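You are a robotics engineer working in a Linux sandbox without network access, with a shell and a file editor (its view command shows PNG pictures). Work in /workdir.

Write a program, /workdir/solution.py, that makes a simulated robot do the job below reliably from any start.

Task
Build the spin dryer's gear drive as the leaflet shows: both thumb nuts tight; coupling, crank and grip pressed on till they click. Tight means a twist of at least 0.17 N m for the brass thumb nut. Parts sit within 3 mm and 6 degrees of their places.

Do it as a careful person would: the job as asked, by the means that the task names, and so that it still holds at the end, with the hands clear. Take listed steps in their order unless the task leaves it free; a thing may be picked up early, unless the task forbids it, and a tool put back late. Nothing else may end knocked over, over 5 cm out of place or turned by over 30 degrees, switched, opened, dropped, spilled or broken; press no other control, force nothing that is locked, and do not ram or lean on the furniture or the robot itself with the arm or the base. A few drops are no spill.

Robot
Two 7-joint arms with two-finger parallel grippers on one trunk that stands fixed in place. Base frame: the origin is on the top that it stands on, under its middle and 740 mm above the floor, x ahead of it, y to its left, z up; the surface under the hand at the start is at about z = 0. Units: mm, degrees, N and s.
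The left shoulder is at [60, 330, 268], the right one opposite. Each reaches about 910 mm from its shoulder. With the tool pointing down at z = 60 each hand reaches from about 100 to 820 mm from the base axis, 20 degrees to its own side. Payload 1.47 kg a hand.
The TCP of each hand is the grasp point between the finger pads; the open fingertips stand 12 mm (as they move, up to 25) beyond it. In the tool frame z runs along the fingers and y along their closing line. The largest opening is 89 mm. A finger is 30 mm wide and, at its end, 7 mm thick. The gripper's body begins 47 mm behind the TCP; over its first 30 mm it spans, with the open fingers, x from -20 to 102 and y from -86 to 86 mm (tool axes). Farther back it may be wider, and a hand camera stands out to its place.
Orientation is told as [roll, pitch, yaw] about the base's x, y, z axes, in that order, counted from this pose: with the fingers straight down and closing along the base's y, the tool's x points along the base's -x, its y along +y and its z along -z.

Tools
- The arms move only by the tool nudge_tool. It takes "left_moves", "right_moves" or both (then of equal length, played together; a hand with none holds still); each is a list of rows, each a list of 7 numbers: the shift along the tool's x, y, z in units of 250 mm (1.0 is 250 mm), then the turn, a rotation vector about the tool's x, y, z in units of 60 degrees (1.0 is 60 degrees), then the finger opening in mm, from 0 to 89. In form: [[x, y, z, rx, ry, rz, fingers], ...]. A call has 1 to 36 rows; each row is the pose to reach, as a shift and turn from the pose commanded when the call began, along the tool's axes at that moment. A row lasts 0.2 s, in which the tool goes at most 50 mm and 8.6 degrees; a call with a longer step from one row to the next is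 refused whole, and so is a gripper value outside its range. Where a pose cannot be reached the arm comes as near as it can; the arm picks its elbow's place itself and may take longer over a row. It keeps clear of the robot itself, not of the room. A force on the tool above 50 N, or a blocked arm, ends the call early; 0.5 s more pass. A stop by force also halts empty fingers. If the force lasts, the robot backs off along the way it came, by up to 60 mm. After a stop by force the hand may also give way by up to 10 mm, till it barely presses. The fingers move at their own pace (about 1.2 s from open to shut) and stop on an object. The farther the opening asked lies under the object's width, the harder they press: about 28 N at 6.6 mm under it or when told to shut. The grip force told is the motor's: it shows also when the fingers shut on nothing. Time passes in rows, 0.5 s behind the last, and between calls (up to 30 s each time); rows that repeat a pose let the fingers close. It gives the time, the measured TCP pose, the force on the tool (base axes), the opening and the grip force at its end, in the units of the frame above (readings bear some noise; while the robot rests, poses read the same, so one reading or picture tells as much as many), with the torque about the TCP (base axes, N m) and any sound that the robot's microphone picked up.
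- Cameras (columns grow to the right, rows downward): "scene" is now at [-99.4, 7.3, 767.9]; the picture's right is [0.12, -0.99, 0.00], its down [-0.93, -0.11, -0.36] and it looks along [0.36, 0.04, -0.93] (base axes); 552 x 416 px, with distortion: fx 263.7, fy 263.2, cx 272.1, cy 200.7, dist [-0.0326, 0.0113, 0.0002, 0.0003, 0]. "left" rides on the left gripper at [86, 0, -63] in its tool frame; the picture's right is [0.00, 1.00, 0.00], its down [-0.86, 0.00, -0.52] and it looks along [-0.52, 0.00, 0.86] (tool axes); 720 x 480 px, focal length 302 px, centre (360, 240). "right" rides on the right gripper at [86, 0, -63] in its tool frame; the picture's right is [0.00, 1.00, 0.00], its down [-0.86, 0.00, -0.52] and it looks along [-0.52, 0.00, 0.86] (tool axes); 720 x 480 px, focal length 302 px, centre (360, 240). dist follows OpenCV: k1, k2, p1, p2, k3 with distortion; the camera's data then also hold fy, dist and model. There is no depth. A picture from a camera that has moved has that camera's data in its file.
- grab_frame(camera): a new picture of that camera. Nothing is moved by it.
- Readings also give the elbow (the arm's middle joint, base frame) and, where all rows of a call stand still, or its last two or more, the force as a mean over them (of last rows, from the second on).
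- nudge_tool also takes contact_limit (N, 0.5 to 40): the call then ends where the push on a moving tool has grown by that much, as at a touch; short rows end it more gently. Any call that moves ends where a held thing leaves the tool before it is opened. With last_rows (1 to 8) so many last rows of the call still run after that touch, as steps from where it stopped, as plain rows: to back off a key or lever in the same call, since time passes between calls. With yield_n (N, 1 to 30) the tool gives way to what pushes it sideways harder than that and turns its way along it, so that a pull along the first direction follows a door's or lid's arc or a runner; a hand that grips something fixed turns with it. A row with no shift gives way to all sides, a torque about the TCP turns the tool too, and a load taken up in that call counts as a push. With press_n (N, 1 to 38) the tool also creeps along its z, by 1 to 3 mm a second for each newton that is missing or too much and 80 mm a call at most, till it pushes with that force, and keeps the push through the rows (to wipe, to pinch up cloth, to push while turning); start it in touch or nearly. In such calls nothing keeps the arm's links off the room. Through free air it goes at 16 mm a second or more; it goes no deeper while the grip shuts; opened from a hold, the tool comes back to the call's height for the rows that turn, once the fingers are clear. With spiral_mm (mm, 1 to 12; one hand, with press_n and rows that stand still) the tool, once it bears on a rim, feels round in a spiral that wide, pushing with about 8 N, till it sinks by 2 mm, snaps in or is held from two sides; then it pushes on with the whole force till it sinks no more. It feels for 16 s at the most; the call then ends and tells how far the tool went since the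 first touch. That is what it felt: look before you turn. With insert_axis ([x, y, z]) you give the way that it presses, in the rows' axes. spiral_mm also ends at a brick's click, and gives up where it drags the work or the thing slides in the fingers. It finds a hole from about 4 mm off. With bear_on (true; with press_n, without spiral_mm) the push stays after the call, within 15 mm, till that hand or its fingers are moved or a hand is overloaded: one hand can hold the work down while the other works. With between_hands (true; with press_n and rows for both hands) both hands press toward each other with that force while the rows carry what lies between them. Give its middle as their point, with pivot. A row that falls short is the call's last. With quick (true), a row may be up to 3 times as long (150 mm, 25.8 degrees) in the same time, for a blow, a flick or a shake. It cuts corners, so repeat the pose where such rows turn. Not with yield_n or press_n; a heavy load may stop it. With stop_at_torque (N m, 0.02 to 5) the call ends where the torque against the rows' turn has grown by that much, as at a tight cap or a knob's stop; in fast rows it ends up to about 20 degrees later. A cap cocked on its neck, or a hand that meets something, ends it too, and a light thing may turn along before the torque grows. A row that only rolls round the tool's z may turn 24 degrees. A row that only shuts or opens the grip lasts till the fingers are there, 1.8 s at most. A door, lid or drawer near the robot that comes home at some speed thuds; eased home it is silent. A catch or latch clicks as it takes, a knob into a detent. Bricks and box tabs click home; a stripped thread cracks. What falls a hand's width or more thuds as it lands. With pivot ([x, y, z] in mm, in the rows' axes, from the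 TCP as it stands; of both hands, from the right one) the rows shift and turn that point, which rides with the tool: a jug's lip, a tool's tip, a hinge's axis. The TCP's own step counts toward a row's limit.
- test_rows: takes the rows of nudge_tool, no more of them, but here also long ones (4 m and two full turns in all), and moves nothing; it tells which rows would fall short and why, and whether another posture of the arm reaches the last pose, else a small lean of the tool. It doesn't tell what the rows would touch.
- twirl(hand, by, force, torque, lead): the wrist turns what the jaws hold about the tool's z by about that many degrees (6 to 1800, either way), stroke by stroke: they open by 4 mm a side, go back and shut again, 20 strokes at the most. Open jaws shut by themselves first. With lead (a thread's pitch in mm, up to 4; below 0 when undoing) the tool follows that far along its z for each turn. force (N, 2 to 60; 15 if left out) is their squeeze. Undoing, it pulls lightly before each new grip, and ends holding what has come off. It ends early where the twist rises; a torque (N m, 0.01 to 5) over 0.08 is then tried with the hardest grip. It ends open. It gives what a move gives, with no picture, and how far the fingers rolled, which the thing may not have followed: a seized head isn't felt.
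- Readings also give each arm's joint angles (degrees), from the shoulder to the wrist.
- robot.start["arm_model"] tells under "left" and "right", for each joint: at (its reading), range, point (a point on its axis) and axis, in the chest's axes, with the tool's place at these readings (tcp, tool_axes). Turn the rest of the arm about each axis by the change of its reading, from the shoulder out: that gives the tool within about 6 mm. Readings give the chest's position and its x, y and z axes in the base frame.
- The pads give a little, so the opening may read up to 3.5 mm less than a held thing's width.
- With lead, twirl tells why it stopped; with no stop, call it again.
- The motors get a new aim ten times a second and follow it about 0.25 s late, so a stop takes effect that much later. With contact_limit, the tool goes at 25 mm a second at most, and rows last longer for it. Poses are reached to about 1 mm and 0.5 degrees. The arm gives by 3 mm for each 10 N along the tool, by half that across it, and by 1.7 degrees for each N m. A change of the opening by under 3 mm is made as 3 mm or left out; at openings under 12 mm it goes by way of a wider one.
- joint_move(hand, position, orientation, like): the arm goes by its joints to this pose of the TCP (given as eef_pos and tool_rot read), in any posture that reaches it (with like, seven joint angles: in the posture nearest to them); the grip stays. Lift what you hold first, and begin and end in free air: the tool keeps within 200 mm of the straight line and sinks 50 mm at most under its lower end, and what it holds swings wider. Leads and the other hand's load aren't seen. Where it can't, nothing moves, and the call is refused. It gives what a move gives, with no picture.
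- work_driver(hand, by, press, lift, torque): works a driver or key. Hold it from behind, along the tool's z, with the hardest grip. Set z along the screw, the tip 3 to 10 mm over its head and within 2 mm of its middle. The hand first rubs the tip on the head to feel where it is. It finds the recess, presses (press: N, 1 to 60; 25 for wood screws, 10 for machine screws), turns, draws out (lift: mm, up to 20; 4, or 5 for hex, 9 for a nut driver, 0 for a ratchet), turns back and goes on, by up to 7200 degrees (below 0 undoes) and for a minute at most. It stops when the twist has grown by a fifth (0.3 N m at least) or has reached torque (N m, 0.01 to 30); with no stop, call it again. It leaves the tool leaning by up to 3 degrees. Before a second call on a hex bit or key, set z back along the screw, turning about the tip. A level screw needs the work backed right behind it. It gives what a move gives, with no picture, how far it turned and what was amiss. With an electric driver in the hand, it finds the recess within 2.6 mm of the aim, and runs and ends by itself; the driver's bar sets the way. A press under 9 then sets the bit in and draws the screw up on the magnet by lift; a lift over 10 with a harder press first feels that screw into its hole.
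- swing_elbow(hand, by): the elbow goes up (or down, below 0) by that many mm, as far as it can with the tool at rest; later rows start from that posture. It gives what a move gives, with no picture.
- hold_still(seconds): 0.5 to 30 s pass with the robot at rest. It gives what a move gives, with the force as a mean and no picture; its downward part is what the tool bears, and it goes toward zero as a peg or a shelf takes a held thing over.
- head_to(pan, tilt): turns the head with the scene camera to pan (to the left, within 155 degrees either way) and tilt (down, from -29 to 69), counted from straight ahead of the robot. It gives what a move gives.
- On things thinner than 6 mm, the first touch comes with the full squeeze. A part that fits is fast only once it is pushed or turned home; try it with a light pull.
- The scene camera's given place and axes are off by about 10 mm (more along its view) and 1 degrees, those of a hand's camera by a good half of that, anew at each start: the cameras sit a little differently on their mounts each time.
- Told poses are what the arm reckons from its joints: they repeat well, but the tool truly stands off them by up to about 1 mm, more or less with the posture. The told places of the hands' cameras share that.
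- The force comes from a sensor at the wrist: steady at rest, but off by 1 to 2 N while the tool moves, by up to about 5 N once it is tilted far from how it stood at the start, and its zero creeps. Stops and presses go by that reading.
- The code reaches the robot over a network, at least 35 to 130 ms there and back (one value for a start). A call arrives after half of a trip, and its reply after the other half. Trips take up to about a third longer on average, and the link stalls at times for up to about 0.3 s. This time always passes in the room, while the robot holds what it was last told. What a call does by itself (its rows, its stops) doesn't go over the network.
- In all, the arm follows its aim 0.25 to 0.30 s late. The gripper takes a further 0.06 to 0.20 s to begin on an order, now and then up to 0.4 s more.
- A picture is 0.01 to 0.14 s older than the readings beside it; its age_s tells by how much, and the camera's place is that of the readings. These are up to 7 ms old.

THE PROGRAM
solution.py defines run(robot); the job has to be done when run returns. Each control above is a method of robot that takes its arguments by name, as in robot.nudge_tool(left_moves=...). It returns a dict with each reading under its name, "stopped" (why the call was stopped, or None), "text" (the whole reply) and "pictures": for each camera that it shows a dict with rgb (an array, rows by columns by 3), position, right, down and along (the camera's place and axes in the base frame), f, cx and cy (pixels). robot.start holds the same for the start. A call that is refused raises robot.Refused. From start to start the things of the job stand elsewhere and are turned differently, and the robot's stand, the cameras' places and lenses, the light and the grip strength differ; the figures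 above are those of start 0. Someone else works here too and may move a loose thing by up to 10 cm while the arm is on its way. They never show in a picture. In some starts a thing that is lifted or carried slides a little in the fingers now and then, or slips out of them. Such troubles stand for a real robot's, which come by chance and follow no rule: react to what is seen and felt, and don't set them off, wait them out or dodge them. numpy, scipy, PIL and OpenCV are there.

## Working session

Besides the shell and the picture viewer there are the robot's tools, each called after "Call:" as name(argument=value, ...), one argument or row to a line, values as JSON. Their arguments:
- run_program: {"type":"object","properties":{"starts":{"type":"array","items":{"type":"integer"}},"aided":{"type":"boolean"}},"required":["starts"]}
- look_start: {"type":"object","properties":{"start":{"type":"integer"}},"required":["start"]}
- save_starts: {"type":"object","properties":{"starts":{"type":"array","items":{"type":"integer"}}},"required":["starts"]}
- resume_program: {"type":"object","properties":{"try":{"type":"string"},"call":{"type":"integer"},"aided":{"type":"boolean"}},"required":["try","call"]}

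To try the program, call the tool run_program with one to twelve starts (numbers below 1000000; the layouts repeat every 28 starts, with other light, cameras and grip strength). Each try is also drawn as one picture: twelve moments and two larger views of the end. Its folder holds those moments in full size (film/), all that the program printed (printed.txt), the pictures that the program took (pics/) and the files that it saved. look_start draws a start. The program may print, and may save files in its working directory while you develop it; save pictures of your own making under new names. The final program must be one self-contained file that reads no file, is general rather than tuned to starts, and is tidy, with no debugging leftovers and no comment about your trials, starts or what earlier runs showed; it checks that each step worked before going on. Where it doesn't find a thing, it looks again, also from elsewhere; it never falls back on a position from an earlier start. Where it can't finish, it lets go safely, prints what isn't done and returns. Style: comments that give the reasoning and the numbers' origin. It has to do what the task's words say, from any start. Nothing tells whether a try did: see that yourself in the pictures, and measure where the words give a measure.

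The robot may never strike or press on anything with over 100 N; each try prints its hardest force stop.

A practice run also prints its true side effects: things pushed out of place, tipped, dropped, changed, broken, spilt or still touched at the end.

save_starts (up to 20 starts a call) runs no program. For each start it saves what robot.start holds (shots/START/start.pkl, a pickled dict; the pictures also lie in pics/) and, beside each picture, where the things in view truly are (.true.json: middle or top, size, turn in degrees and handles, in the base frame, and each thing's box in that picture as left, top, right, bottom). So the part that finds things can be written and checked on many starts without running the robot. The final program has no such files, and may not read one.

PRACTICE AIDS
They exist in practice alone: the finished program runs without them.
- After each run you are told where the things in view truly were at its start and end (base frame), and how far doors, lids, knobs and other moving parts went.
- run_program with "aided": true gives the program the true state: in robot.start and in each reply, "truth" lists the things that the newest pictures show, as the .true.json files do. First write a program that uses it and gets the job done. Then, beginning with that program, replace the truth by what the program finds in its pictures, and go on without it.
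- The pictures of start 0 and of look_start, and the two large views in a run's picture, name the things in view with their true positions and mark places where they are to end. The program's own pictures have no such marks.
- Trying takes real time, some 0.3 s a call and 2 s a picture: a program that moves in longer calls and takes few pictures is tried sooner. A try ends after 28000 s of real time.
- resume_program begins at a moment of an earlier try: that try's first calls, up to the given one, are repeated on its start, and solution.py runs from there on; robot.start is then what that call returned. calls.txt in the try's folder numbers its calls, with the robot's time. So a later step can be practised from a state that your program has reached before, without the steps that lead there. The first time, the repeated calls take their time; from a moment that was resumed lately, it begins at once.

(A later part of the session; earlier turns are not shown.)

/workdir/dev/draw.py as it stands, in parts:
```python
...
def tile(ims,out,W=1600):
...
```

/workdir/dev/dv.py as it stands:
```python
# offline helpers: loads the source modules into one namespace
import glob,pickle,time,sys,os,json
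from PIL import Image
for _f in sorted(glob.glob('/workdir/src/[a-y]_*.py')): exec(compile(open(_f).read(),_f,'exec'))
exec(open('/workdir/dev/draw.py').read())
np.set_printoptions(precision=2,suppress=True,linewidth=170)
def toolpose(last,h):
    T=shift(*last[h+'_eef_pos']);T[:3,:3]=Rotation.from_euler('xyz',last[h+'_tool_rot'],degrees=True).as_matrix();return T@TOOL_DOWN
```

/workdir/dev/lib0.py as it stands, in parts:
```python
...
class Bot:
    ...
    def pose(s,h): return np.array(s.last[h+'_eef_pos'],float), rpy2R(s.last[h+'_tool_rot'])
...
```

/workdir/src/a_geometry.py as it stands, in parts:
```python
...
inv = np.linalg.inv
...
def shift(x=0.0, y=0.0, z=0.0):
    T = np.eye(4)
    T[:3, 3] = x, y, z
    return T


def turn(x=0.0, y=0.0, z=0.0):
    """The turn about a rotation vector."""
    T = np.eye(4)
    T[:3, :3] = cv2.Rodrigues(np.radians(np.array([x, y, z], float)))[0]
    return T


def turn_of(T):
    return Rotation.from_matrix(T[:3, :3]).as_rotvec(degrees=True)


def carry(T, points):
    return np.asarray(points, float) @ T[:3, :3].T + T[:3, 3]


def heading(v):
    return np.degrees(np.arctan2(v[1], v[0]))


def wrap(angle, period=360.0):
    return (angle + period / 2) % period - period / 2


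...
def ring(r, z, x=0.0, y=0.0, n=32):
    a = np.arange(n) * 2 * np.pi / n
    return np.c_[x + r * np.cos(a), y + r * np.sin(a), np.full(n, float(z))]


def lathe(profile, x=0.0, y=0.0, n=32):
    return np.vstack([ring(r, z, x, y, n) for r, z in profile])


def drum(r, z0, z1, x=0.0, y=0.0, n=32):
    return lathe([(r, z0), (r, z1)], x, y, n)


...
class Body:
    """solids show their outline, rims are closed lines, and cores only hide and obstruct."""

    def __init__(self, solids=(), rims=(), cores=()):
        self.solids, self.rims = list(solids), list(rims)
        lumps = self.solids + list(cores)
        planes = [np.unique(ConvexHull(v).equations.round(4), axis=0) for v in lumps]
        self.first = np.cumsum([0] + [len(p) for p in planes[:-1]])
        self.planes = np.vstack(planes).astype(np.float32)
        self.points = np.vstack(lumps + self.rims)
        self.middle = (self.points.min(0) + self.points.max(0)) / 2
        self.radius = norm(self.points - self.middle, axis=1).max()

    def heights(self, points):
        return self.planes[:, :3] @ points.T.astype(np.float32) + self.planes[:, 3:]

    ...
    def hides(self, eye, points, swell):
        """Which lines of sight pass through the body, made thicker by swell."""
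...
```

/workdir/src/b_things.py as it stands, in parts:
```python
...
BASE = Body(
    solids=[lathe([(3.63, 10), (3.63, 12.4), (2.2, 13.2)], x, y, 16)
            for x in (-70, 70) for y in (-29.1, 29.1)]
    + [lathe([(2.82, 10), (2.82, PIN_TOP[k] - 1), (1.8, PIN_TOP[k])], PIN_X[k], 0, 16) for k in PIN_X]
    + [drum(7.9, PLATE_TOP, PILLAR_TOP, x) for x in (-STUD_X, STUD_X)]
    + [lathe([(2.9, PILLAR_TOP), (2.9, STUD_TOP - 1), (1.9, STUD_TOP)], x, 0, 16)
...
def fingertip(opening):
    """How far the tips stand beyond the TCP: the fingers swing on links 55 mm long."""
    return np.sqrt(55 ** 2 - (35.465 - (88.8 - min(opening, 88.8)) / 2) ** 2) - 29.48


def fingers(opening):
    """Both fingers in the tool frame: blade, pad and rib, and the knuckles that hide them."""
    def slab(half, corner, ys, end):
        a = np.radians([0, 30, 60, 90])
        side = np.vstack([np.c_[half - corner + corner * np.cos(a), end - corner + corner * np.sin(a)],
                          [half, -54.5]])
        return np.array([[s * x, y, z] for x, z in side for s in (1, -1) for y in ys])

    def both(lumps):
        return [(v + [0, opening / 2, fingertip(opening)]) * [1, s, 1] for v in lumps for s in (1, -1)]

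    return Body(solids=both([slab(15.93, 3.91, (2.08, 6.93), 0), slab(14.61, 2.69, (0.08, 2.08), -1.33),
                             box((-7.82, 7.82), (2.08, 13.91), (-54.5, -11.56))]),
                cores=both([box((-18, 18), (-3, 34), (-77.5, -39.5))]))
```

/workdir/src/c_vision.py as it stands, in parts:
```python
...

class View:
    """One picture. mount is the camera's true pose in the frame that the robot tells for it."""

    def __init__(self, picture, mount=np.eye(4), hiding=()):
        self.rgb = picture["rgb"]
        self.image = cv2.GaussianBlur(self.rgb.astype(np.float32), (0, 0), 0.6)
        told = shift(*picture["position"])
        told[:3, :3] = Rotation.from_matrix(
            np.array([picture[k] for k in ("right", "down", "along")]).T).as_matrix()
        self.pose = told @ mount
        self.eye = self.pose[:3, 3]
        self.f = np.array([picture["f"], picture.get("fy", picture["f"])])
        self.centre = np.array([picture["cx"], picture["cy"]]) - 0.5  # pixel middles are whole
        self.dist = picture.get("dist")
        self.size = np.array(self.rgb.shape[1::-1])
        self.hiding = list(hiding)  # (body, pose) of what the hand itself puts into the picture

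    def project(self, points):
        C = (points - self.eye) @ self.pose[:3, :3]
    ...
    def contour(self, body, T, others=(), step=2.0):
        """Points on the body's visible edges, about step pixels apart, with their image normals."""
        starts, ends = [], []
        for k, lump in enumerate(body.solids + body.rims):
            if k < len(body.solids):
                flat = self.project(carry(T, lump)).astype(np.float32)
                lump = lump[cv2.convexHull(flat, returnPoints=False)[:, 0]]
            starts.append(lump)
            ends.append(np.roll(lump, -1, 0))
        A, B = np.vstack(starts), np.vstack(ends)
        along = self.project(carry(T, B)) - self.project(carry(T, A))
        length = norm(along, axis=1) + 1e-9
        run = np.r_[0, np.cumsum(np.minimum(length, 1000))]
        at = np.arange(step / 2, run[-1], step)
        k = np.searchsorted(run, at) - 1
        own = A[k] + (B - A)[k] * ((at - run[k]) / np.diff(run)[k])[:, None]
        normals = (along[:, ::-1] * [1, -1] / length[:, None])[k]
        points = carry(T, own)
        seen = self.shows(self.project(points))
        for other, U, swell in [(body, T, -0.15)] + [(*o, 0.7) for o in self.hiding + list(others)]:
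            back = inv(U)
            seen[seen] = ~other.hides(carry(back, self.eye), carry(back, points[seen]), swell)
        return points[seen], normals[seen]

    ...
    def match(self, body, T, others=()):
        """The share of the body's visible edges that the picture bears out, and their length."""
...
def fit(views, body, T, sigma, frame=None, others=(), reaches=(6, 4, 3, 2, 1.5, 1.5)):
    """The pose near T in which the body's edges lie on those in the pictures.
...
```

```bash
cd /workdir; python - <<'E'
import re
s=open('src/a_geometry.py').read()
s=s.replace('''    """solids show their outline, rims are closed lines, and cores only hide and obstruct."""

    def __init__(self, solids=(), rims=(), cores=()):
        self.solids, self.rims = list(solids), list(rims)''','''    """solids show their outline, rims are closed lines, and cores only hide and obstruct.

    A matt body shows no edges against itself.
    """

    def __init__(self, solids=(), rims=(), cores=(), matt=False):
        self.solids, self.rims, self.matt = list(solids), list(rims), matt''')
open('src/a_geometry.py','w').write(s)
s=open('src/b_things.py').read()
s=s.replace("(-77.5, -39.5))]))","(-77.5, -39.5))]), matt=True)")
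open('src/b_things.py','w').write(s)
s=open('src/c_vision.py').read()
s=s.replace('''        for other, U, swell in [(body, T, -0.15)] + [(*o, 0.7) for o in self.hiding + list(others)]:
            back = inv(U)
            seen[seen] = ~other.hides(carry(back, self.eye), carry(back, points[seen]), swell)
''','''        eye = carry(inv(T), self.eye)
        seen[seen] = ~body.hides(eye, 2 * own[seen] - eye if body.matt else own[seen], -0.12)
        for other, U in self.hiding + list(others):
            back = inv(U)
            seen[seen] = ~other.hides(carry(back, self.eye), carry(back, points[seen]), 0.7)
''')
open('src/c_vision.py','w').write(s)
E
cat > dev/t2.py <<'E'
exec(open('/workdir/dev/dv.py').read())
x,B2,F2=pickle.load(open('dev/cal1.pkl','rb')); ns=len(B2)+len(F2)
ims=[];n=0
for s,bp in((3,(234.9,47.5,-81.7)),(10,(229.7,-12.8,-97.8)),(6,(291.3,-60.2,-76.6)),(22,(236.8,-14.3,-51.1))):
  for h in('left','right'):
    ds=[pickle.load(open(f'runs/008_start{s}/{h}{k}.pkl','rb')) for k in range(8)]
    y=x[ns+28*n:][:6];n+=1
    print(s,h,y)
    for ks in((0,),(0,3,5),(1,),(6,),(7,),(0,3,5,6)):
        mount=np.eye(4)
        for reach in (30,25,20,15,10,6,4,3,2,1.5,1.5):
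            pass
        # views in the tool frame
        vs=[]
        for k in ks:
            d=ds[k]; v=View(d['pic']); tool=toolpose(d['last'],h); v.pose=inv(tool)@v.pose; v.eye=v.pose[:3,3]; v.F=fingers(d['last'][h+'_grip_width']); vs.append(v)
            v.contour=(lambda v:lambda b,T,o=(),step=2.:View.contour(v,v.F,T,o,step))(v)
        T=fit(vs,None,np.eye(4),[5,5,5,.5,.5,.5],frame=vs[0].pose,reaches=(30,25,20,15,10,6,4,3,2,1.5,1.5))
        mount=inv(vs[0].pose)@inv(T)@vs[0].pose
        out=[]
        for d in (ds[0],ds[1],ds[4],ds[5],ds[6],ds[7]):
            v=View(d['pic'],mount,[(fingers(d['last'][h+'_grip_width']),toolpose(d['last'],h))]); t=time.time()
            B=fit([v],BASE,shift(bp[0]+1,bp[1]-1)@turn(z=bp[2]),[3,3,0,0,0,2])
            out.append('%4.1f %4.1f'%(B[0,3]-bp[0],B[1,3]-bp[1]))
        print('   %-14s'%str(ks),np.r_[mount[:3,3],turn_of(mount)]-y,'%.2f'%vs[0].match(None,T)[0],' | '.join(out))
E
python dev/t2.py
```

```text
3 left [-6.57 -0.23 10.79 -0.6  -0.23 -0.43]
   (0,)           [ 2.48  2.46 -0.15  0.64 -0.56  0.73] 0.83  0.0  0.9 | -0.0 -1.0 |  0.8  1.1 | -0.1 -0.6 |  1.1 -0.6 |  1.2 -0.4
   (0, 3, 5)      [ 4.13  5.09 -4.55  1.12  0.17  2.91] 0.33  2.2  1.9 | -0.2 -0.5 |  1.1 -0.3 |  0.5 -1.1 |  1.4 -2.1 |  1.8 -0.7
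   (1,)           [ 0.62  1.88  0.87  0.59 -0.16 -0.09] 0.96 -0.5 -0.3 |  0.3 -1.1 |  0.2 -0.4 |  0.5 -0.6 |  0.2 -0.2 |  0.4  0.1
   (6,)           [ 0.88  1.81  0.45  0.75 -0.16  0.  ] 0.93 -1.2  0.4 | -0.2 -1.9 | -0.3  0.2 |  0.0 -1.2 |  0.7 -0.7 |  0.6  0.5
   (7,)           [ 0.89  1.62  1.28  0.54 -0.25  0.03] 0.83 -0.4 -0.5 |  0.3 -0.9 |  0.3 -0.6 |  0.5 -0.4 |  0.1 -0.0 |  0.3 -0.2
   (0, 3, 5, 6)   [ 0.84  1.21  0.65  0.32 -0.17 -0.17] 0.37 -0.1 -0.3 |  0.3 -0.7 |  0.3 -0.3 |  0.3 -0.5 |  0.2 -0.4 |  0.7 -0.0
3 right [ 0.96  1.28  1.74  0.8  -0.36  0.25]
   (0,)           [-1.07 -0.77  0.05 -0.2   0.1  -0.09] 0.95  0.1  0.2 | -0.7  1.2 |  0.5  0.5 | -0.2  0.9 |  0.0  0.8 | -0.1  0.0
   (0, 3, 5)      [-1.17 -0.92  0.21 -0.17  0.25 -0.07] 0.70 -0.2 -0.0 | -0.3  0.6 |  0.3  0.3 |  0.1  0.6 |  0.2  1.0 | -0.4  0.5
   (1,)           [-1.31 -1.45  0.51 -0.33  0.28  0.01] 0.93 -0.3  0.3 | -0.5  0.4 |  0.4  0.5 |  0.1  0.6 |  0.3  0.9 | -0.4  0.6
   (6,)           [-0.7  -1.39  1.44 -0.55  0.34 -0.07] 0.85 -1.4  1.4 |  0.2 -0.7 | -0.6  0.5 | -0.6 -0.5 |  0.6 -0.3 |  0.3  0.8
   (7,)           [-0.86 -1.16  0.72 -0.61  0.26 -0.05] 0.90 -1.3  1.5 | -0.3 -0.1 | -0.5  1.3 | -0.9 -0.1 |  0.2 -0.5 |  0.6  1.3
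   (0, 3, 5, 6)   [-0.96 -0.93  0.21 -0.18  0.17 -0.03] 0.69 -0.2  0.0 | -0.4  0.7 |  0.3  0.3 |  0.1  0.6 |  0.2  1.0 | -0.4  0.5
10 left [-3.79 -0.41 -1.41 -0.79  0.39 -0.01]
   (0,)           [ 1.29  1.61  0.49  0.78 -0.41  0.16] 0.88 -1.5 -0.3 | -0.2 -1.9 | -1.0 -0.3 |  0.0 -0.6 |  1.0 -0.0 |  0.7  1.2
   (0, 3, 5)      [ 1.03  1.75  0.47  0.81 -0.32  0.08] 0.87 -1.4 -0.3 | -0.3 -1.9 | -1.0 -0.4 |  0.0 -0.6 |  1.0 -0.0 |  0.7  1.2
   (1,)           [ 1.1   1.77  0.22  0.78 -0.36  0.09] 0.89 -1.4 -0.2 | -0.2 -2.0 | -0.9 -0.4 |  0.1 -0.6 |  1.0  0.0 |  0.7  1.2
   (6,)           [ 1.65  2.02  0.2   0.71 -0.53  0.12] 0.86 -0.9 -0.4 |  0.1 -1.5 | -0.5 -0.4 |  0.1 -0.2 |  0.5  0.1 |  0.7  0.9
   (7,)           [ 0.81  1.81  0.02  0.67 -0.1   0.03] 0.82 -0.7  0.5 | -0.7 -1.4 | -0.5  0.2 | -0.3 -0.4 |  0.5 -0.4 |  1.3  0.9
   (0, 3, 5, 6)   [ 1.62  1.51  0.59  0.57 -0.49  0.24] 0.75 -0.7 -0.4 | -0.1 -1.1 | -0.5 -0.3 |  0.0 -0.1 |  0.5  0.0 |  0.6  0.7
10 right [-0.44  0.56 -0.92 -0.12 -0.41  0.3 ]
   (0,)           [-0.61 -0.5  -0.2   0.04  0.11  0.09] 0.95  1.0 -0.9 |  0.5  0.5 |  0.7 -0.5 |  0.4  0.2 | -0.1  0.6 | -0.5  0.3
   (0, 3, 5)      [-0.76 -0.49 -0.18  0.01  0.15  0.03] 0.92  1.0 -0.7 |  0.3  0.5 |  0.7 -0.4 |  0.3  0.2 | -0.1  0.5 | -0.4  0.3
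   (1,)           [-1.04 -0.16 -0.63  0.14  0.25  0.04] 0.92  1.0 -1.3 |  0.7  0.5 |  0.6 -0.8 |  0.5  0.3 | -0.1  0.9 | -0.6  0.1
   (6,)           [-0.98 -0.42 -0.67  0.06  0.22  0.  ] 0.89  1.0 -1.2 |  0.7  0.6 |  0.7 -0.8 |  0.5  0.4 | -0.1  0.9 | -0.6  0.0
   (7,)           [-1.15 -0.4   0.13  0.13  0.15  0.07] 0.95  1.5 -0.9 |  0.4  0.8 |  1.3 -0.3 |  0.3  0.5 | -0.5  0.5 | -0.4  0.1
   (0, 3, 5, 6)   [-0.89 -0.38 -0.25  0.08  0.19  0.  ] 0.92  1.0 -1.0 |  0.5  0.5 |  0.7 -0.5 |  0.4  0.2 | -0.1  0.6 | -0.5  0.2
6 left [-3.94  1.75 -5.73 -0.5   0.2   0.16]
   (0,)           [ 1.01  1.27  0.72  0.42 -0.2   0.12] 0.94  0.0 -0.1 | -0.3 -1.1 |  0.0 -0.8 |  0.0 -1.0 |  0.5 -0.3 |  1.7  0.4
   (0, 3, 5)      [ 0.84  1.12  0.86  0.39 -0.19 -0.01] 0.89  0.0 -0.4 | -0.1 -1.1 |  0.0 -1.0 |  0.1 -1.0 |  0.6 -0.1 |  1.6  0.4
   (1,)           [ 1.01  1.21  0.52  0.46 -0.21  0.04] 0.97 -0.3 -0.1 | -0.3 -1.4 | -0.2 -0.7 |  0.0 -1.3 |  0.8 -0.4 |  1.7  0.7
   (6,)           [ 1.02  1.27  0.62  0.41 -0.25  0.04] 0.95 -0.0 -0.4 | -0.1 -1.2 | -0.0 -0.9 |  0.2 -1.0 |  0.6 -0.2 |  1.6  0.5
   (7,)           [ 0.56  1.24  1.5   0.39 -0.01 -0.01] 0.90  0.5 -0.2 |  0.5 -0.4 |  0.4 -1.0 | -0.1 -0.4 |  0.1 -0.3 |  1.8 -0.1
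   (0, 3, 5, 6)   [ 0.98  1.1   0.83  0.36 -0.24  0.03] 0.91  0.1 -0.4 | -0.0 -1.0 |  0.0 -1.0 |  0.1 -0.9 |  0.5 -0.1 |  1.5  0.4
6 right [ 8.89  0.59  1.92  0.04 -0.68 -0.43]
   (0,)           [-1.16 -0.53 -0.17 -0.02  0.32 -0.12] 0.95 -0.2 -0.8 |  0.2  0.1 |  0.2  0.2 |  0.3  0.4 |  0.6  1.1 | -0.2  0.4
   (0, 3, 5)      [-1.26 -0.59 -0.19 -0.05  0.37 -0.1 ] 0.93 -0.4 -0.7 |  0.2 -0.1 |  0.1  0.2 |  0.2  0.3 |  0.6  1.1 | -0.2  0.5
   (1,)           [-1.16 -0.6  -0.33  0.04  0.28  0.  ] 0.93 -0.1 -1.2 |  0.6  0.2 |  0.3 -0.1 |  0.6  0.5 |  0.4  1.5 | -0.5  0.3
   (6,)           [-1.31 -0.42  0.21  0.01  0.29  0.07] 0.91 -0.1 -0.6 |  0.1  0.2 |  0.1  0.5 |  0.2  0.7 |  0.3  0.9 | -0.1  0.1
   (7,)           [-0.5  -0.4  -0.41  0.1   0.12  0.16] 0.86 -0.3 -1.2 |  0.7  0.1 |  0.1 -0.1 |  0.6  0.3 |  0.5  1.6 | -0.6  0.6
   (0, 3, 5, 6)   [-1.94 -0.41 -0.43  0.06  0.61 -0.28] 0.88 -0.5 -1.1 |  0.6 -0.3 |  0.2  0.0 |  0.5  0.1 |  0.6  1.3 | -0.4  0.6
22 left [ 2.   -2.77 -4.53 -0.01 -0.43 -0.39]
   (0,)           [ 1.36  1.19  0.96  0.38 -0.22  0.03] 0.93 -0.6 -0.1 | -0.8  0.3 | -0.2  0.3 | -1.2  0.1 | -0.2 -0.3 |  0.8 -0.1
   (0, 3, 5)      [0.74 1.56 1.04 0.41 0.03 0.14] 0.54 -0.3  0.3 | -1.2  0.6 |  0.1  0.4 | -1.3  0.5 | -0.6 -0.6 |  0.9 -0.4
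   (1,)           [ 0.74  1.04  0.71  0.29 -0.14 -0.05] 0.96 -0.6 -0.5 | -0.3  0.3 | -0.3 -0.1 | -0.7  0.0 | -0.1 -0.1 |  0.3  0.0
   (6,)           [ 0.66  0.73  1.37  0.16 -0.08  0.07] 0.95  0.1 -0.4 | -0.7  0.9 |  0.1 -0.3 | -1.0  0.5 | -0.4  0.0 |  0.7 -0.4
   (7,)           [0.52 0.89 1.88 0.09 0.01 0.15] 0.85  0.8 -0.4 | -1.0  1.6 |  0.7 -0.4 | -1.0  1.1 | -1.0  0.1 | -0.0 -0.9
   (0, 3, 5, 6)   [ 0.3   1.71  1.11  0.6   0.05 -0.15] 0.46 -0.6  0.2 | -0.9 -0.1 | -0.2  0.2 | -1.0 -0.1 | -0.1 -0.2 |  0.6 -0.1
22 right [ 1.17  3.88 -1.67  0.53 -0.6  -0.22]
   (0,)           [-0.9  -1.18  0.06 -0.26  0.21  0.06] 0.96  0.4 -0.7 |  0.4  0.2 |  0.2 -0.3 |  0.4  0.4 |  0.8  0.6 |  0.7 -0.3
   (0, 3, 5)      [-0.89 -1.09  0.05 -0.21  0.22  0.05] 0.95  0.5 -0.8 |  0.5  0.2 |  0.2 -0.4 |  0.5  0.4 |  0.8  0.6 |  0.6 -0.3
   (1,)           [-0.72 -1.18 -0.1  -0.28  0.28  0.07] 0.91  0.0 -0.8 |  0.5 -0.3 | -0.1 -0.4 |  0.5 -0.1 |  1.0  0.7 |  0.6  0.1
   (6,)           [-1.3  -1.14  0.17 -0.45  0.43  0.02] 0.90 -0.2  0.0 | -0.4 -0.6 | -0.1  0.3 | -0.1 -0.2 |  1.1  0.0 |  1.1  0.1
   (7,)           [-0.99 -1.12 -0.08 -0.48  0.23  0.07] 0.95  0.3  0.2 | -0.6 -0.1 |  0.2  0.3 | -0.4 -0.1 |  0.6 -0.1 |  1.0  0.2
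   (0, 3, 5, 6)   [-1.04 -1.46  0.19 -0.45  0.29  0.04] 0.94  0.1 -0.1 | -0.2 -0.1 |  0.1  0.1 |  0.1  0.2 |  0.9  0.3 |  0.6  0.3
```

```bash
cd /workdir; cat > dev/t2.py <<'E'
exec(open('/workdir/dev/dv.py').read())
def calib(ds,h,ks):
    vs=[]
    for k in ks:
        d=ds[k]; v=View(d['pic']); tool=toolpose(d['last'],h); v.pose=inv(tool)@v.pose; v.eye=v.pose[:3,3]; v.F=fingers(d['last'][h+'_grip_width']); vs.append(v)
        v.contour=(lambda v:lambda b,T,o=(),step=2.:View.contour(v,v.F,T,o,step))(v)
    T=fit(vs,None,np.eye(4),[5,5,5,.5,.5,.5],frame=vs[0].pose,reaches=(30,25,20,15,10,6,4,3,2,1.5,1.5))
    return inv(vs[0].pose)@inv(T)@vs[0].pose,vs
if __name__=='__main__':
 for s,bp in((3,(234.9,47.5,-81.7)),(10,(229.7,-12.8,-97.8)),(6,(291.3,-60.2,-76.6)),(22,(236.8,-14.3,-51.1))):
  for h in('left','right'):
    ds=[pickle.load(open(f'runs/008_start{s}/{h}{k}.pkl','rb')) for k in range(8)]
    mount,vs=calib(ds,h,(1,6))
    print(s,h,[round(v.match(None,inv(vs[0].pose@mount@inv(vs[0].pose)))[0],2) for v in vs],vs[0].pose[:3,3],vs[1].pose[:3,3])
    for d in ds[4:8]:
        tool=toolpose(d['last'],h)
        v=View(d['pic'],mount,[(fingers(d['last'][h+'_grip_width']),tool)])
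        B=fit([v],BASE,shift(bp[0]+1,bp[1]-1)@turn(z=bp[2]),[3,3,2,1,1,2],reaches=(6,4,3,2,2,1.5,1.5,1.5))
        B0=shift(bp[0],bp[1])@turn(z=bp[2])
        print('     ',B[:3,3]-B0[:3,3],turn_of(B@inv(B0)),'tip in base',carry(inv(B)@tool,[0,0,60])-carry(inv(B0)@tool,[0,0,60]),'%.2f'%v.match(BASE,B)[0])
E
python dev/t2.py
```

```text
3 left [0.92, 0.58] [ 87.39  -0.44 -63.5 ] [ 87.35  -0.71 -63.55]
      [ 0.31 -0.06 -0.42] [-0.07  0.11 -0.1 ] tip in base [-0.06 -0.37  0.41] 0.66
      [-0.13 -0.49  0.27] [-0.7   0.49 -0.12] tip in base [-0.03 -0.19 -0.4 ] 0.70
      [ 0.21 -0.22 -0.11] [-0.39 -0.09  0.09] tip in base [ 0.02 -0.17  0.07] 0.67
      [ 0.87 -0.38  1.34] [ 0.38 -0.27 -0.01] tip in base [-0.73 -0.59 -1.27] 0.70
3 right [0.93, 0.1] [ 85.44   0.86 -63.25] [ 85.49   0.08 -63.05]
      [0.39 0.44 0.08] [-0.36 -0.02  0.06] tip in base [ 0.62 -0.48 -0.13] 0.72
      [-0.26  0.62 -0.91] [-0.05  0.24 -0.03] tip in base [ 0.67 -0.    0.89] 0.72
      [1.78 0.27 0.04] [ 1.06 -2.21  0.25] tip in base [-0.52 -0.2   0.24] 0.41
      [ 0.01  0.3  -1.18] [-0.22  0.1  -0.09] tip in base [ 0.45 -0.13  1.15] 0.70
10 left [0.76, 0.79] [ 87.23  -0.42 -63.65] [ 87.14  -0.79 -63.35]
      [-0.3  -0.05 -1.14] [-0.01  0.22 -0.26] tip in base [-0.08  0.09  1.16] 0.63
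      [ 2.37 -1.22  1.47] [-1.5  -2.73 -0.44] tip in base [-0.17 -0.64 -1.48] 0.44
      [ 0.43  0.04 -1.37] [-0.09 -0.37 -0.13] tip in base [ 0.12 -0.17  1.35] 0.63
      [ 0.83  0.84 -0.73] [ 0.19 -0.3  -0.37] tip in base [ 0.75 -0.57  0.68] 0.53
10 right [0.91, 0.88] [ 85.52   0.55 -62.8 ] [ 85.4    0.32 -62.8 ]
      [ 1.58 -0.77  0.93] [-0.8  -1.42 -0.19] tip in base [-0.15 -0.65 -0.95] 0.56
      [ 0.6   0.39 -0.19] [ 0.38 -0.45 -0.28] tip in base [ 0.14 -0.3   0.1 ] 0.68
      [-0.04  0.84  0.29] [ 0.45 -0.49 -0.41] tip in base [ 0.43  0.39 -0.4 ] 0.58
      [-0.8   0.18  0.09] [-0.04  0.6  -0.16] tip in base [ 0.13  0.39 -0.01] 0.76
6 left [0.95, 0.92] [ 86.92  -0.71 -63.7 ] [ 87.14  -0.67 -63.4 ]
      [-0.05 -0.56 -0.8 ] [-0.04  0.25  0.03] tip in base [-0.54 -0.    0.84] 0.72
      [-0.15 -1.13 -0.06] [-0.48  0.69  0.01] tip in base [-0.84 -0.14  0.26] 0.70
      [ 0.63 -0.35 -0.29] [ 0.01 -0.12  0.14] tip in base [-0.46 -0.43  0.27] 0.66
      [1.99 0.57 0.69] [ 0.89 -1.39  0.07] tip in base [-0.27 -1.   -1.02] 0.66
6 right [0.92, 0.75] [ 85.4    0.65 -63.2 ] [ 85.51   0.76 -62.95]
      [ 0.24 -0.24  0.77] [-0.69 -0.14 -0.2 ] tip in base [ 0.16 -0.22 -0.67] 0.71
      [ 0.25  0.65 -0.38] [ 0.13 -0.06 -0.25] tip in base [ 0.44 -0.36  0.35] 0.72
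      [0.27 1.21 1.24] [ 0.79 -0.19 -0.3 ] tip in base [ 0.58 -0.34 -1.4 ] 0.71
      [-0.41  0.19 -0.36] [-0.18  0.31 -0.29] tip in base [0.3  0.07 0.44] 0.75
22 left [0.94, 0.9] [ 87.09  -0.67 -63.6 ] [ 87.16  -0.37 -63.55]
      [ 0.71  0.8  -1.26] [ 1.27 -0.94 -0.25] tip in base [-0.17  0.08  0.96] 0.48
      [-0.21  0.2  -1.12] [-0.05  0.17  0.07] tip in base [ 0.26 -0.09  1.17] 0.76
      [-0.52 -0.39 -1.04] [ 0.11 -0.19  0.28] tip in base [0.11 0.79 0.98] 0.64
      [ 0.07 -0.12 -0.78] [ 0.09  0.06 -0.02] tip in base [-0.21  0.03  0.79] 0.66
22 right [0.89, 0.59] [ 85.52   0.19 -63.1 ] [ 85.72   0.52 -62.95]
      [-0.06 -0.27  0.23] [-0.3   0.24 -0.02] tip in base [-0.12 -0.04 -0.15] 0.68
      [ 0.12 -0.27 -0.29] [ 0.14 -0.27  0.25] tip in base [-0.19  0.27  0.22] 0.66
      [0.99 0.55 0.25] [ 0.28  0.01 -0.02] tip in base [-0.36 -0.99 -0.27] 0.64
      [ 0.59  0.38 -0.91] [-0.08  0.   -0.08] tip in base [-0.04 -0.73  0.92] 0.76
```

```bash
cd /workdir; python - <<'E'
s=open('src/c_vision.py').read()
s=s.replace('''class View:
    """One picture. mount is the camera's true pose in the frame that the robot tells for it."""

    def __init__(self, picture, mount=np.eye(4), hiding=()):
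        self.rgb = picture["rgb"]
        self.image = cv2.GaussianBlur(self.rgb.astype(np.float32), (0, 0), 0.6)
        told = shift(*picture["position"])
        told[:3, :3] = Rotation.from_matrix(
            np.array([picture[k] for k in ("right", "down", "along")]).T).as_matrix()
        self.pose = told @ mount
        self.eye''','''def told_pose(picture):
    T = shift(*picture["position"])
    T[:3, :3] = Rotation.from_matrix(np.array([picture[k] for k in ("right", "down", "along")]).T).as_matrix()
    return T


class View:
    """One picture, taken from pose."""

    def __init__(self, picture, pose, hiding=()):
        self.rgb = picture["rgb"]
        self.image = cv2.GaussianBlur(self.rgb.astype(np.float32), (0, 0), 0.6)
        self.pose = pose
        self.eye''')
open('src/c_vision.py','w').write(s)
E
cat > src/e_arm.py <<'E'

# ---------------------------------------------------------------------------------------------
# The arms: kinematics, and balls that stand for their bulk
# ---------------------------------------------------------------------------------------------

SHOULDER = {"left": np.array([60.0, 330, 268]), "right": np.array([60.0, -330, 268])}
SENSE = {"left": -1, "right": 1}  # the left arm counts joints 1, 3, 5 and 7 the other way round
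# From each joint to the next with all readings at 0, and the joints' ranges (from arm_model).
LINKS = np.array([(0, 0, 0), (0, 0, 0), (52.5, 0, 293), (-77.5, 0, 342.5), (0, 0, 0), (-76, 0, 97),
                  (0, 0, 149.8)])
LOWEST = np.array([-175, -116, -175, -3, -175, -95, -175.0]) + 4
HIGHEST = np.array([175, 118, 175, 181, 175, 178, 175.0]) - 4
# (joint, x, y, z, radius) in the frame behind that joint.
ARM_BALLS = np.array([(2, 0, 0, 100, 58), (2, 20, 0, 200, 55), (3, 0, 0, 0, 70), (3, -45, 0, 70, 58),
                      (3, -77.5, 0, 150, 52), (3, -77.5, 0, 250, 58), (5, 0, 0, 0, 62),
                      (5, -76, 0, 0, 52), (5, -76, 0, 60, 45)])
COLUMNS = {side: Body(cores=[drum(65, 0, 25, *at[:2], 12), drum(52, 0, 200, *at[:2], 12),
                             lathe([(55, 150), (85, 220), (85, 310), (50, 350)], *at[:2], 12)])
           for side, at in SHOULDER.items()}
# The scene camera's post: foot, ball head, clamp plate and the rod that leans back.
POST = Body(cores=[drum(50, 0, 38, n=12), drum(34, 38, 92, n=12), box((-112, 78), (-30, 30), (90, 112)),
                   np.vstack([ring(18, 106, -10, n=8), ring(18, 800, -150, n=8)])])


def frames(side, Q):
    """For postures Q: each joint's place, the axes behind it, and the tool's pose."""
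    Q = np.radians(np.atleast_2d(Q))
    place, axes = np.tile(SHOULDER[side], (len(Q), 1)), np.tile(np.eye(3), (len(Q), 1, 1))
    places, all_axes = [], []
    for j in range(7):
        about = np.array([0, 1, 0] if j % 2 else [0, 0, SENSE[side]])
        axes = axes @ Rotation.from_rotvec(Q[:, j, None] * about).as_matrix()
        places.append(place)
        all_axes.append(axes)
        place = place + axes @ LINKS[j]
    tool = np.tile(np.eye(4), (len(Q), 1, 1))
    tool[:, :3, :3], tool[:, :3, 3] = axes * [-1, -1, 1], place
    return np.stack(places, 1), np.stack(all_axes, 1), tool


def postures(side, goals):
    """Elbow-up postures for these tool poses, and which of them get there."""
    goals = np.reshape(goals, (-1, 4, 4))
    bearing = heading((goals[:, :3, 3] - 200 * goals[:, :3, 2] - SHOULDER[side]).T)
    Q = np.tile([0.0, 10, 0, 115, 0, 55, 0], (len(goals), 1))
    Q[:, 0] = SENSE[side] * bearing
    Q[:, 6] = wrap(SENSE[side] * (bearing - heading(goals[:, :2, 0].T)))
    willing = np.array([1, 1, 0.02, 1, 1, 1, 1])  # joint 3 would swing the elbow sideways
    for _ in range(40):
        places, axes, tool = frames(side, Q)
        miss = np.c_[(goals[:, :3, 3] - tool[:, :3, 3]) / 300,
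                     Rotation.from_matrix(goals[:, :3, :3] @ tool[:, :3, :3].swapaxes(1, 2)).as_rotvec()]
        A = np.where(np.arange(7)[:, None] % 2, axes[..., 1], SENSE[side] * axes[..., 2])
        J = np.concatenate([np.cross(A, tool[:, None, :3, 3] - places) / 300, A], 2)
        WJ = J * willing[:, None]
        step = np.degrees(WJ @ np.linalg.solve(J.swapaxes(1, 2) @ WJ + 1e-4 * np.eye(6), miss[..., None]))[..., 0]
        if np.abs(step).max() < 1e-3:
            break
        Q = np.clip(Q + step / np.maximum(1, np.abs(step).max(1, keepdims=True) / 15), LOWEST, HIGHEST)
    return Q, np.abs(miss).max(1) < 1e-3


def hand_balls(opening):
    """(x, y, z, radius) in the tool frame: fingertips, ribs, knuckles, body and camera."""
    half, tip = opening / 2, fingertip(opening)
    balls = [(x, s * (half + y), tip - back, r) for s in (1, -1) for xs, y, back, r in (
        ((-12, -4, 4, 12), 3.5, 4, 4), ((-12, 0, 12), 3.5, 13, 4), ((-8, 8), 6, 20, 8),
        ((-8, 8), 6, 34, 9), ((0,), 16, 56, 20)) for x in xs]
    balls += [(0, s * y, -72, 25) for s in (1, -1) for y in (15, max(half + 17, 40))]
    return np.array(balls + [(45, 0, -72, 22), (82, 0, -70, 23), (0, 0, -110, 48), (0, 0, -150, 45)], float)


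def arm_balls(side, Q, hand):
    """The middles (posture, ball, xyz) and the radii of the balls of an arm and its hand."""
    places, axes, tool = frames(side, Q)
    j = ARM_BALLS[:, 0].astype(int)
    arm = places[:, j] + np.einsum("nbij,bj->nbi", axes[:, j], ARM_BALLS[:, 1:4])
    hand_at = tool[:, None, :3, 3] + np.einsum("nij,bj->nbi", tool[:, :3, :3], hand[:, :3])
    return np.concatenate([arm, hand_at], 1), np.r_[ARM_BALLS[:, 4], hand[:, 3]]


class Arm:
    """One arm's controls, in poses of the base frame."""

    def __init__(self, robot, side):
        self.robot, self.side = robot, side
        self.read(robot.start)
        self.asked = 89.0  # the opening last asked for
        self.load = None  # (part, its pose in the tool frame)
        self.told_camera = inv(self.pose) @ told_pose(robot.start["pictures"][side])
        self.camera = self.told_camera  # the camera's true pose in the tool frame, once calibrated

    def read(self, reply):
        self.pose = shift(*reply[self.side + "_eef_pos"])
        self.pose[:3, :3] = Rotation.from_euler("xyz", reply[self.side + "_tool_rot"], degrees=True).as_matrix()
        self.pose = self.pose @ TOOL_DOWN
        self.joints = np.array(reply[self.side + "_joint angles"], float)
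        self.opening = reply[self.side + "_grip_width"]
        self.force = np.array(reply[self.side + "_force"], float)
        self.torque = np.array(reply[self.side + "_wrist_torque"], float)
        self.stopped, self.text = reply["stopped"], reply["text"]

    def rows(self, poses):
        steps = [inv(self.pose) @ T for T in poses]
        return {self.side + "_moves": [[*map(float, np.r_[D[:3, 3] / 250, turn_of(D) / 60]), float(self.asked)]
                                       for D in steps]}

    def play(self, poses, **options):
        self.read(self.robot.nudge_tool(**self.rows(poses), **options))

    def line(self, goal, mm=25.0, degrees=8.0, **options):
        """Go straight to goal, with at most these steps a row, and come to rest."""
        D = inv(self.pose) @ goal
        n = int(np.clip(np.ceil(max(norm(D[:3, 3]) / mm, norm(turn_of(D)) / degrees)), 1, 33))
        shares = [(k + 1) / n for k in range(n)] + [1, 1]
        self.play([self.pose @ shift(*s * D[:3, 3]) @ turn(*s * turn_of(D)) for s in shares], **options)

    def set_fingers(self, opening):
        self.asked = opening
        self.play([self.pose])

    def joint_move(self, q):
        goal = frames(self.side, q)[2][0]
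        angles = Rotation.from_matrix((goal @ TOOL_DOWN)[:3, :3]).as_euler("xyz", degrees=True)
        self.read(self.robot.joint_move(hand=self.side, position=goal[:3, 3].tolist(),
                                        orientation=angles.tolist(), like=q.tolist()))

    def picture(self):
        return self.robot.grab_frame(camera=self.side)["pictures"][self.side]

    def look(self):
        picture = self.picture()
        tool = told_pose(picture) @ inv(self.told_camera)
        view = View(picture, tool @ self.camera, [(fingers(self.opening), tool)])
        view.tool = tool
        return view

    def calibrate(self):
        """Find where the camera truly sits from the outline of the fingers in its picture."""
        view, body = View(self.picture(), self.told_camera), fingers(self.opening)
        # Its told place is off by about 5 mm and half a degree.
        T = fit([view], body, np.eye(4), [5, 5, 5, 0.5, 0.5, 0.5], frame=self.told_camera,
                reaches=(30, 25, 20, 15, 10, 6, 4, 3, 2, 1.5, 1.5))
        self.camera = inv(T) @ self.told_camera
        return view.match(body, T)[0]

E
cat > dev/x_common.py <<'E'

# ---- development only
import pickle,time
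np.set_printoptions(precision=2,suppress=True,linewidth=170)
NAMES={'red pinion':'pinion','white double gear':'white','black spacer':'spacer','yellow crank gear':'yellow','silver bridge plate':'bridge','brass thumb nut':'nut','green coupling':'coupling','grey crank':'crank','black crank grip':'grip'}
LOG=open('log.txt','w')
def log(*a): print(*a,file=LOG,flush=True)
class Spy:
    def __init__(s,r): s.r=r; s.start=r.start; s.Refused=r.Refused; s.n=0; s.truth=r.start.get('truth'); s.k=0
    def __getattr__(s,name):
        f=getattr(s.r,name)
        def call(**kw):
            s.n+=1
            short={k:(f'{len(v)} rows->{np.round(np.array(v[-1])*[250,250,250,60,60,60,1],1).tolist()}' if k.endswith('_moves') else np.round(v,1).tolist() if isinstance(v,list) else v) for k,v in kw.items()}
            try: r=f(**kw)
            except s.Refused as x: log(s.n,name,short,'REFUSED',x); raise
            if r.get('truth'): s.truth=r['truth']
            h=kw.get('hand') or ('left' if 'left_moves' in kw else 'right')
            if 'time_s' in r:
                extra=[l for l in r['text'].split('\n') if not l.startswith(('time_s','left_','right_','chest','head pan'))]
                log(s.n,name,short,'\n      t',r['time_s'],r[h+'_eef_pos'],r[h+'_tool_rot'],'F',r[h+'_force'],'T',r[h+'_wrist_torque'],'w',r[h+'_grip_width'],r[h+'_grip_force'],'q',np.round(r[h+'_joint angles']).astype(int).tolist(),'STOP '+r['stopped'] if r['stopped'] else '',' | '.join(extra)[:400])
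            else: log(s.n,name,short,r['text'][:300] if name!='grab_frame' else '')
            return r
        return call
E
cat > dev/build.sh <<'E'
#!/bin/bash
# usage: build.sh [dev files...]
cd /workdir; cat src/[a-y]_*.py "$@" > solution.py; python -c "import ast;ast.parse(open('/workdir/solution.py').read())"
E
chmod +x dev/build.sh
cat > dev/t3.py <<'E'
exec(open('/workdir/dev/dv.py').read())
for k in (0,16,20,22):
    s=pickle.load(open(f'shots/{k}/start.pkl','rb'))
    for h in('left','right'):
        T=frames(h,s[h+'_joint angles'])[2][0]; print((T-toolpose(s,h))[:3,3],turn_of(inv(T)@toolpose(s,h)),(inv(toolpose(s,h))@told_pose(s['pictures'][h]))[:3,3])
G=[shift(300,-100,60)@turn(z=a)@turn(y=p)@TOOL_DOWN for a in range(0,360,15) for p in (0,45,-45)]
t=time.time();Q,ok=postures('right',G);print(time.time()-t,ok.mean());print(Q[:9].round())
for r in range(100,900,50): 
    Q,ok=postures('right',[shift(60+r,-330,z)@turn(z=180)@TOOL_DOWN for z in(28,150,330)]);print(r,ok,Q[:,[1,3,5]].round().tolist())
E
python dev/t3.py
```

```text
[-0.17 -0.14  0.12] [0.04 0.08 0.08] [ 87.3   -1.06 -63.4 ]
[ 0.26 -0.35 -0.14] [-0.06  0.01 -0.05] [ 85.6   0.6 -63.2]
[-0.22  0.01 -0.08] [ 0.    0.   -0.03] [ 87.1  -0.5 -63.3]
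[-0.07  0.04 -0.33] [ 0.02 -0.03 -0.04] [ 85.4    0.59 -62.8 ]
[ 0.03 -0.22  0.32] [-0.06  0.    0.02] [ 87.3  -0.8 -63.5]
[-0.03  0.25  0.08] [-0.05  0.02  0.11] [ 85.39   0.34 -63.25]
[ 0.35  0.13 -0.03] [-0.03 -0.02  0.05] [ 86.9  -0.4 -63.4]
[0.28 0.17 0.16] [0.04 0.05 0.02] [ 85.59   0.35 -62.95]
0.015255451202392578 0.9166666666666666
[[  44.   -7.   -0.  157.    0.   30. -136.]
 [  30.   22.    0.  123.   21.   77. -163.]
 [  59.   -7.    0.  165.  -95.   38.  -33.]
 [  44.   -7.   -0.  157.    0.   30. -151.]
 [  34.   24.    0.  118.   14.   81. -168.]
 [  52.  -10.    0.  167. -120.   29.  -29.]
 [  44.   -7.   -0.  157.   -0.   30. -166.]
 [  38.   26.    1.  115.    6.   83. -171.]
 [  45.  -11.    1.  167. -150.   22.  -17.]]
100 [False False  True] [[-112.0, 177.0, 112.0], [-103.0, 177.0, 102.0], [-76.0, 147.0, 110.0]]
150 [False False  True] [[-112.0, 177.0, 96.0], [-79.0, 177.0, 80.0], [-66.0, 145.0, 101.0]]
200 [False  True  True] [[-30.0, 177.0, 27.0], [-58.0, 172.0, 65.0], [-56.0, 142.0, 94.0]]
250 [ True  True  True] [[-15.0, 173.0, 22.0], [-41.0, 165.0, 56.0], [-45.0, 137.0, 88.0]]
300 [ True  True  True] [[-5.0, 164.0, 22.0], [-28.0, 157.0, 51.0], [-35.0, 131.0, 84.0]]
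350 [ True  True  True] [[3.0, 154.0, 23.0], [-17.0, 148.0, 49.0], [-25.0, 124.0, 81.0]]
400 [ True  True  True] [[10.0, 144.0, 26.0], [-7.0, 139.0, 49.0], [-15.0, 116.0, 79.0]]
450 [ True  True  True] [[17.0, 133.0, 30.0], [2.0, 128.0, 50.0], [-6.0, 107.0, 79.0]]
500 [ True  True  True] [[24.0, 122.0, 34.0], [11.0, 117.0, 52.0], [4.0, 95.0, 81.0]]
550 [ True  True  True] [[31.0, 109.0, 39.0], [20.0, 105.0, 56.0], [15.0, 82.0, 84.0]]
600 [ True  True  True] [[39.0, 95.0, 45.0], [29.0, 91.0, 60.0], [27.0, 64.0, 89.0]]
650 [ True  True False] [[49.0, 79.0, 53.0], [40.0, 73.0, 67.0], [50.0, 25.0, 105.0]]
700 [ True  True False] [[62.0, 55.0, 63.0], [56.0, 45.0, 79.0], [52.0, 25.0, 102.0]]
750 [False False False] [[77.0, 27.0, 76.0], [68.0, 25.0, 87.0], [54.0, 25.0, 100.0]]
800 [False False False] [[77.0, 26.0, 76.0], [69.0, 25.0, 86.0], [56.0, 25.0, 98.0]]
850 [False False False] [[78.0, 25.0, 76.0], [69.0, 25.0, 85.0], [57.0, 25.0, 97.0]]
```

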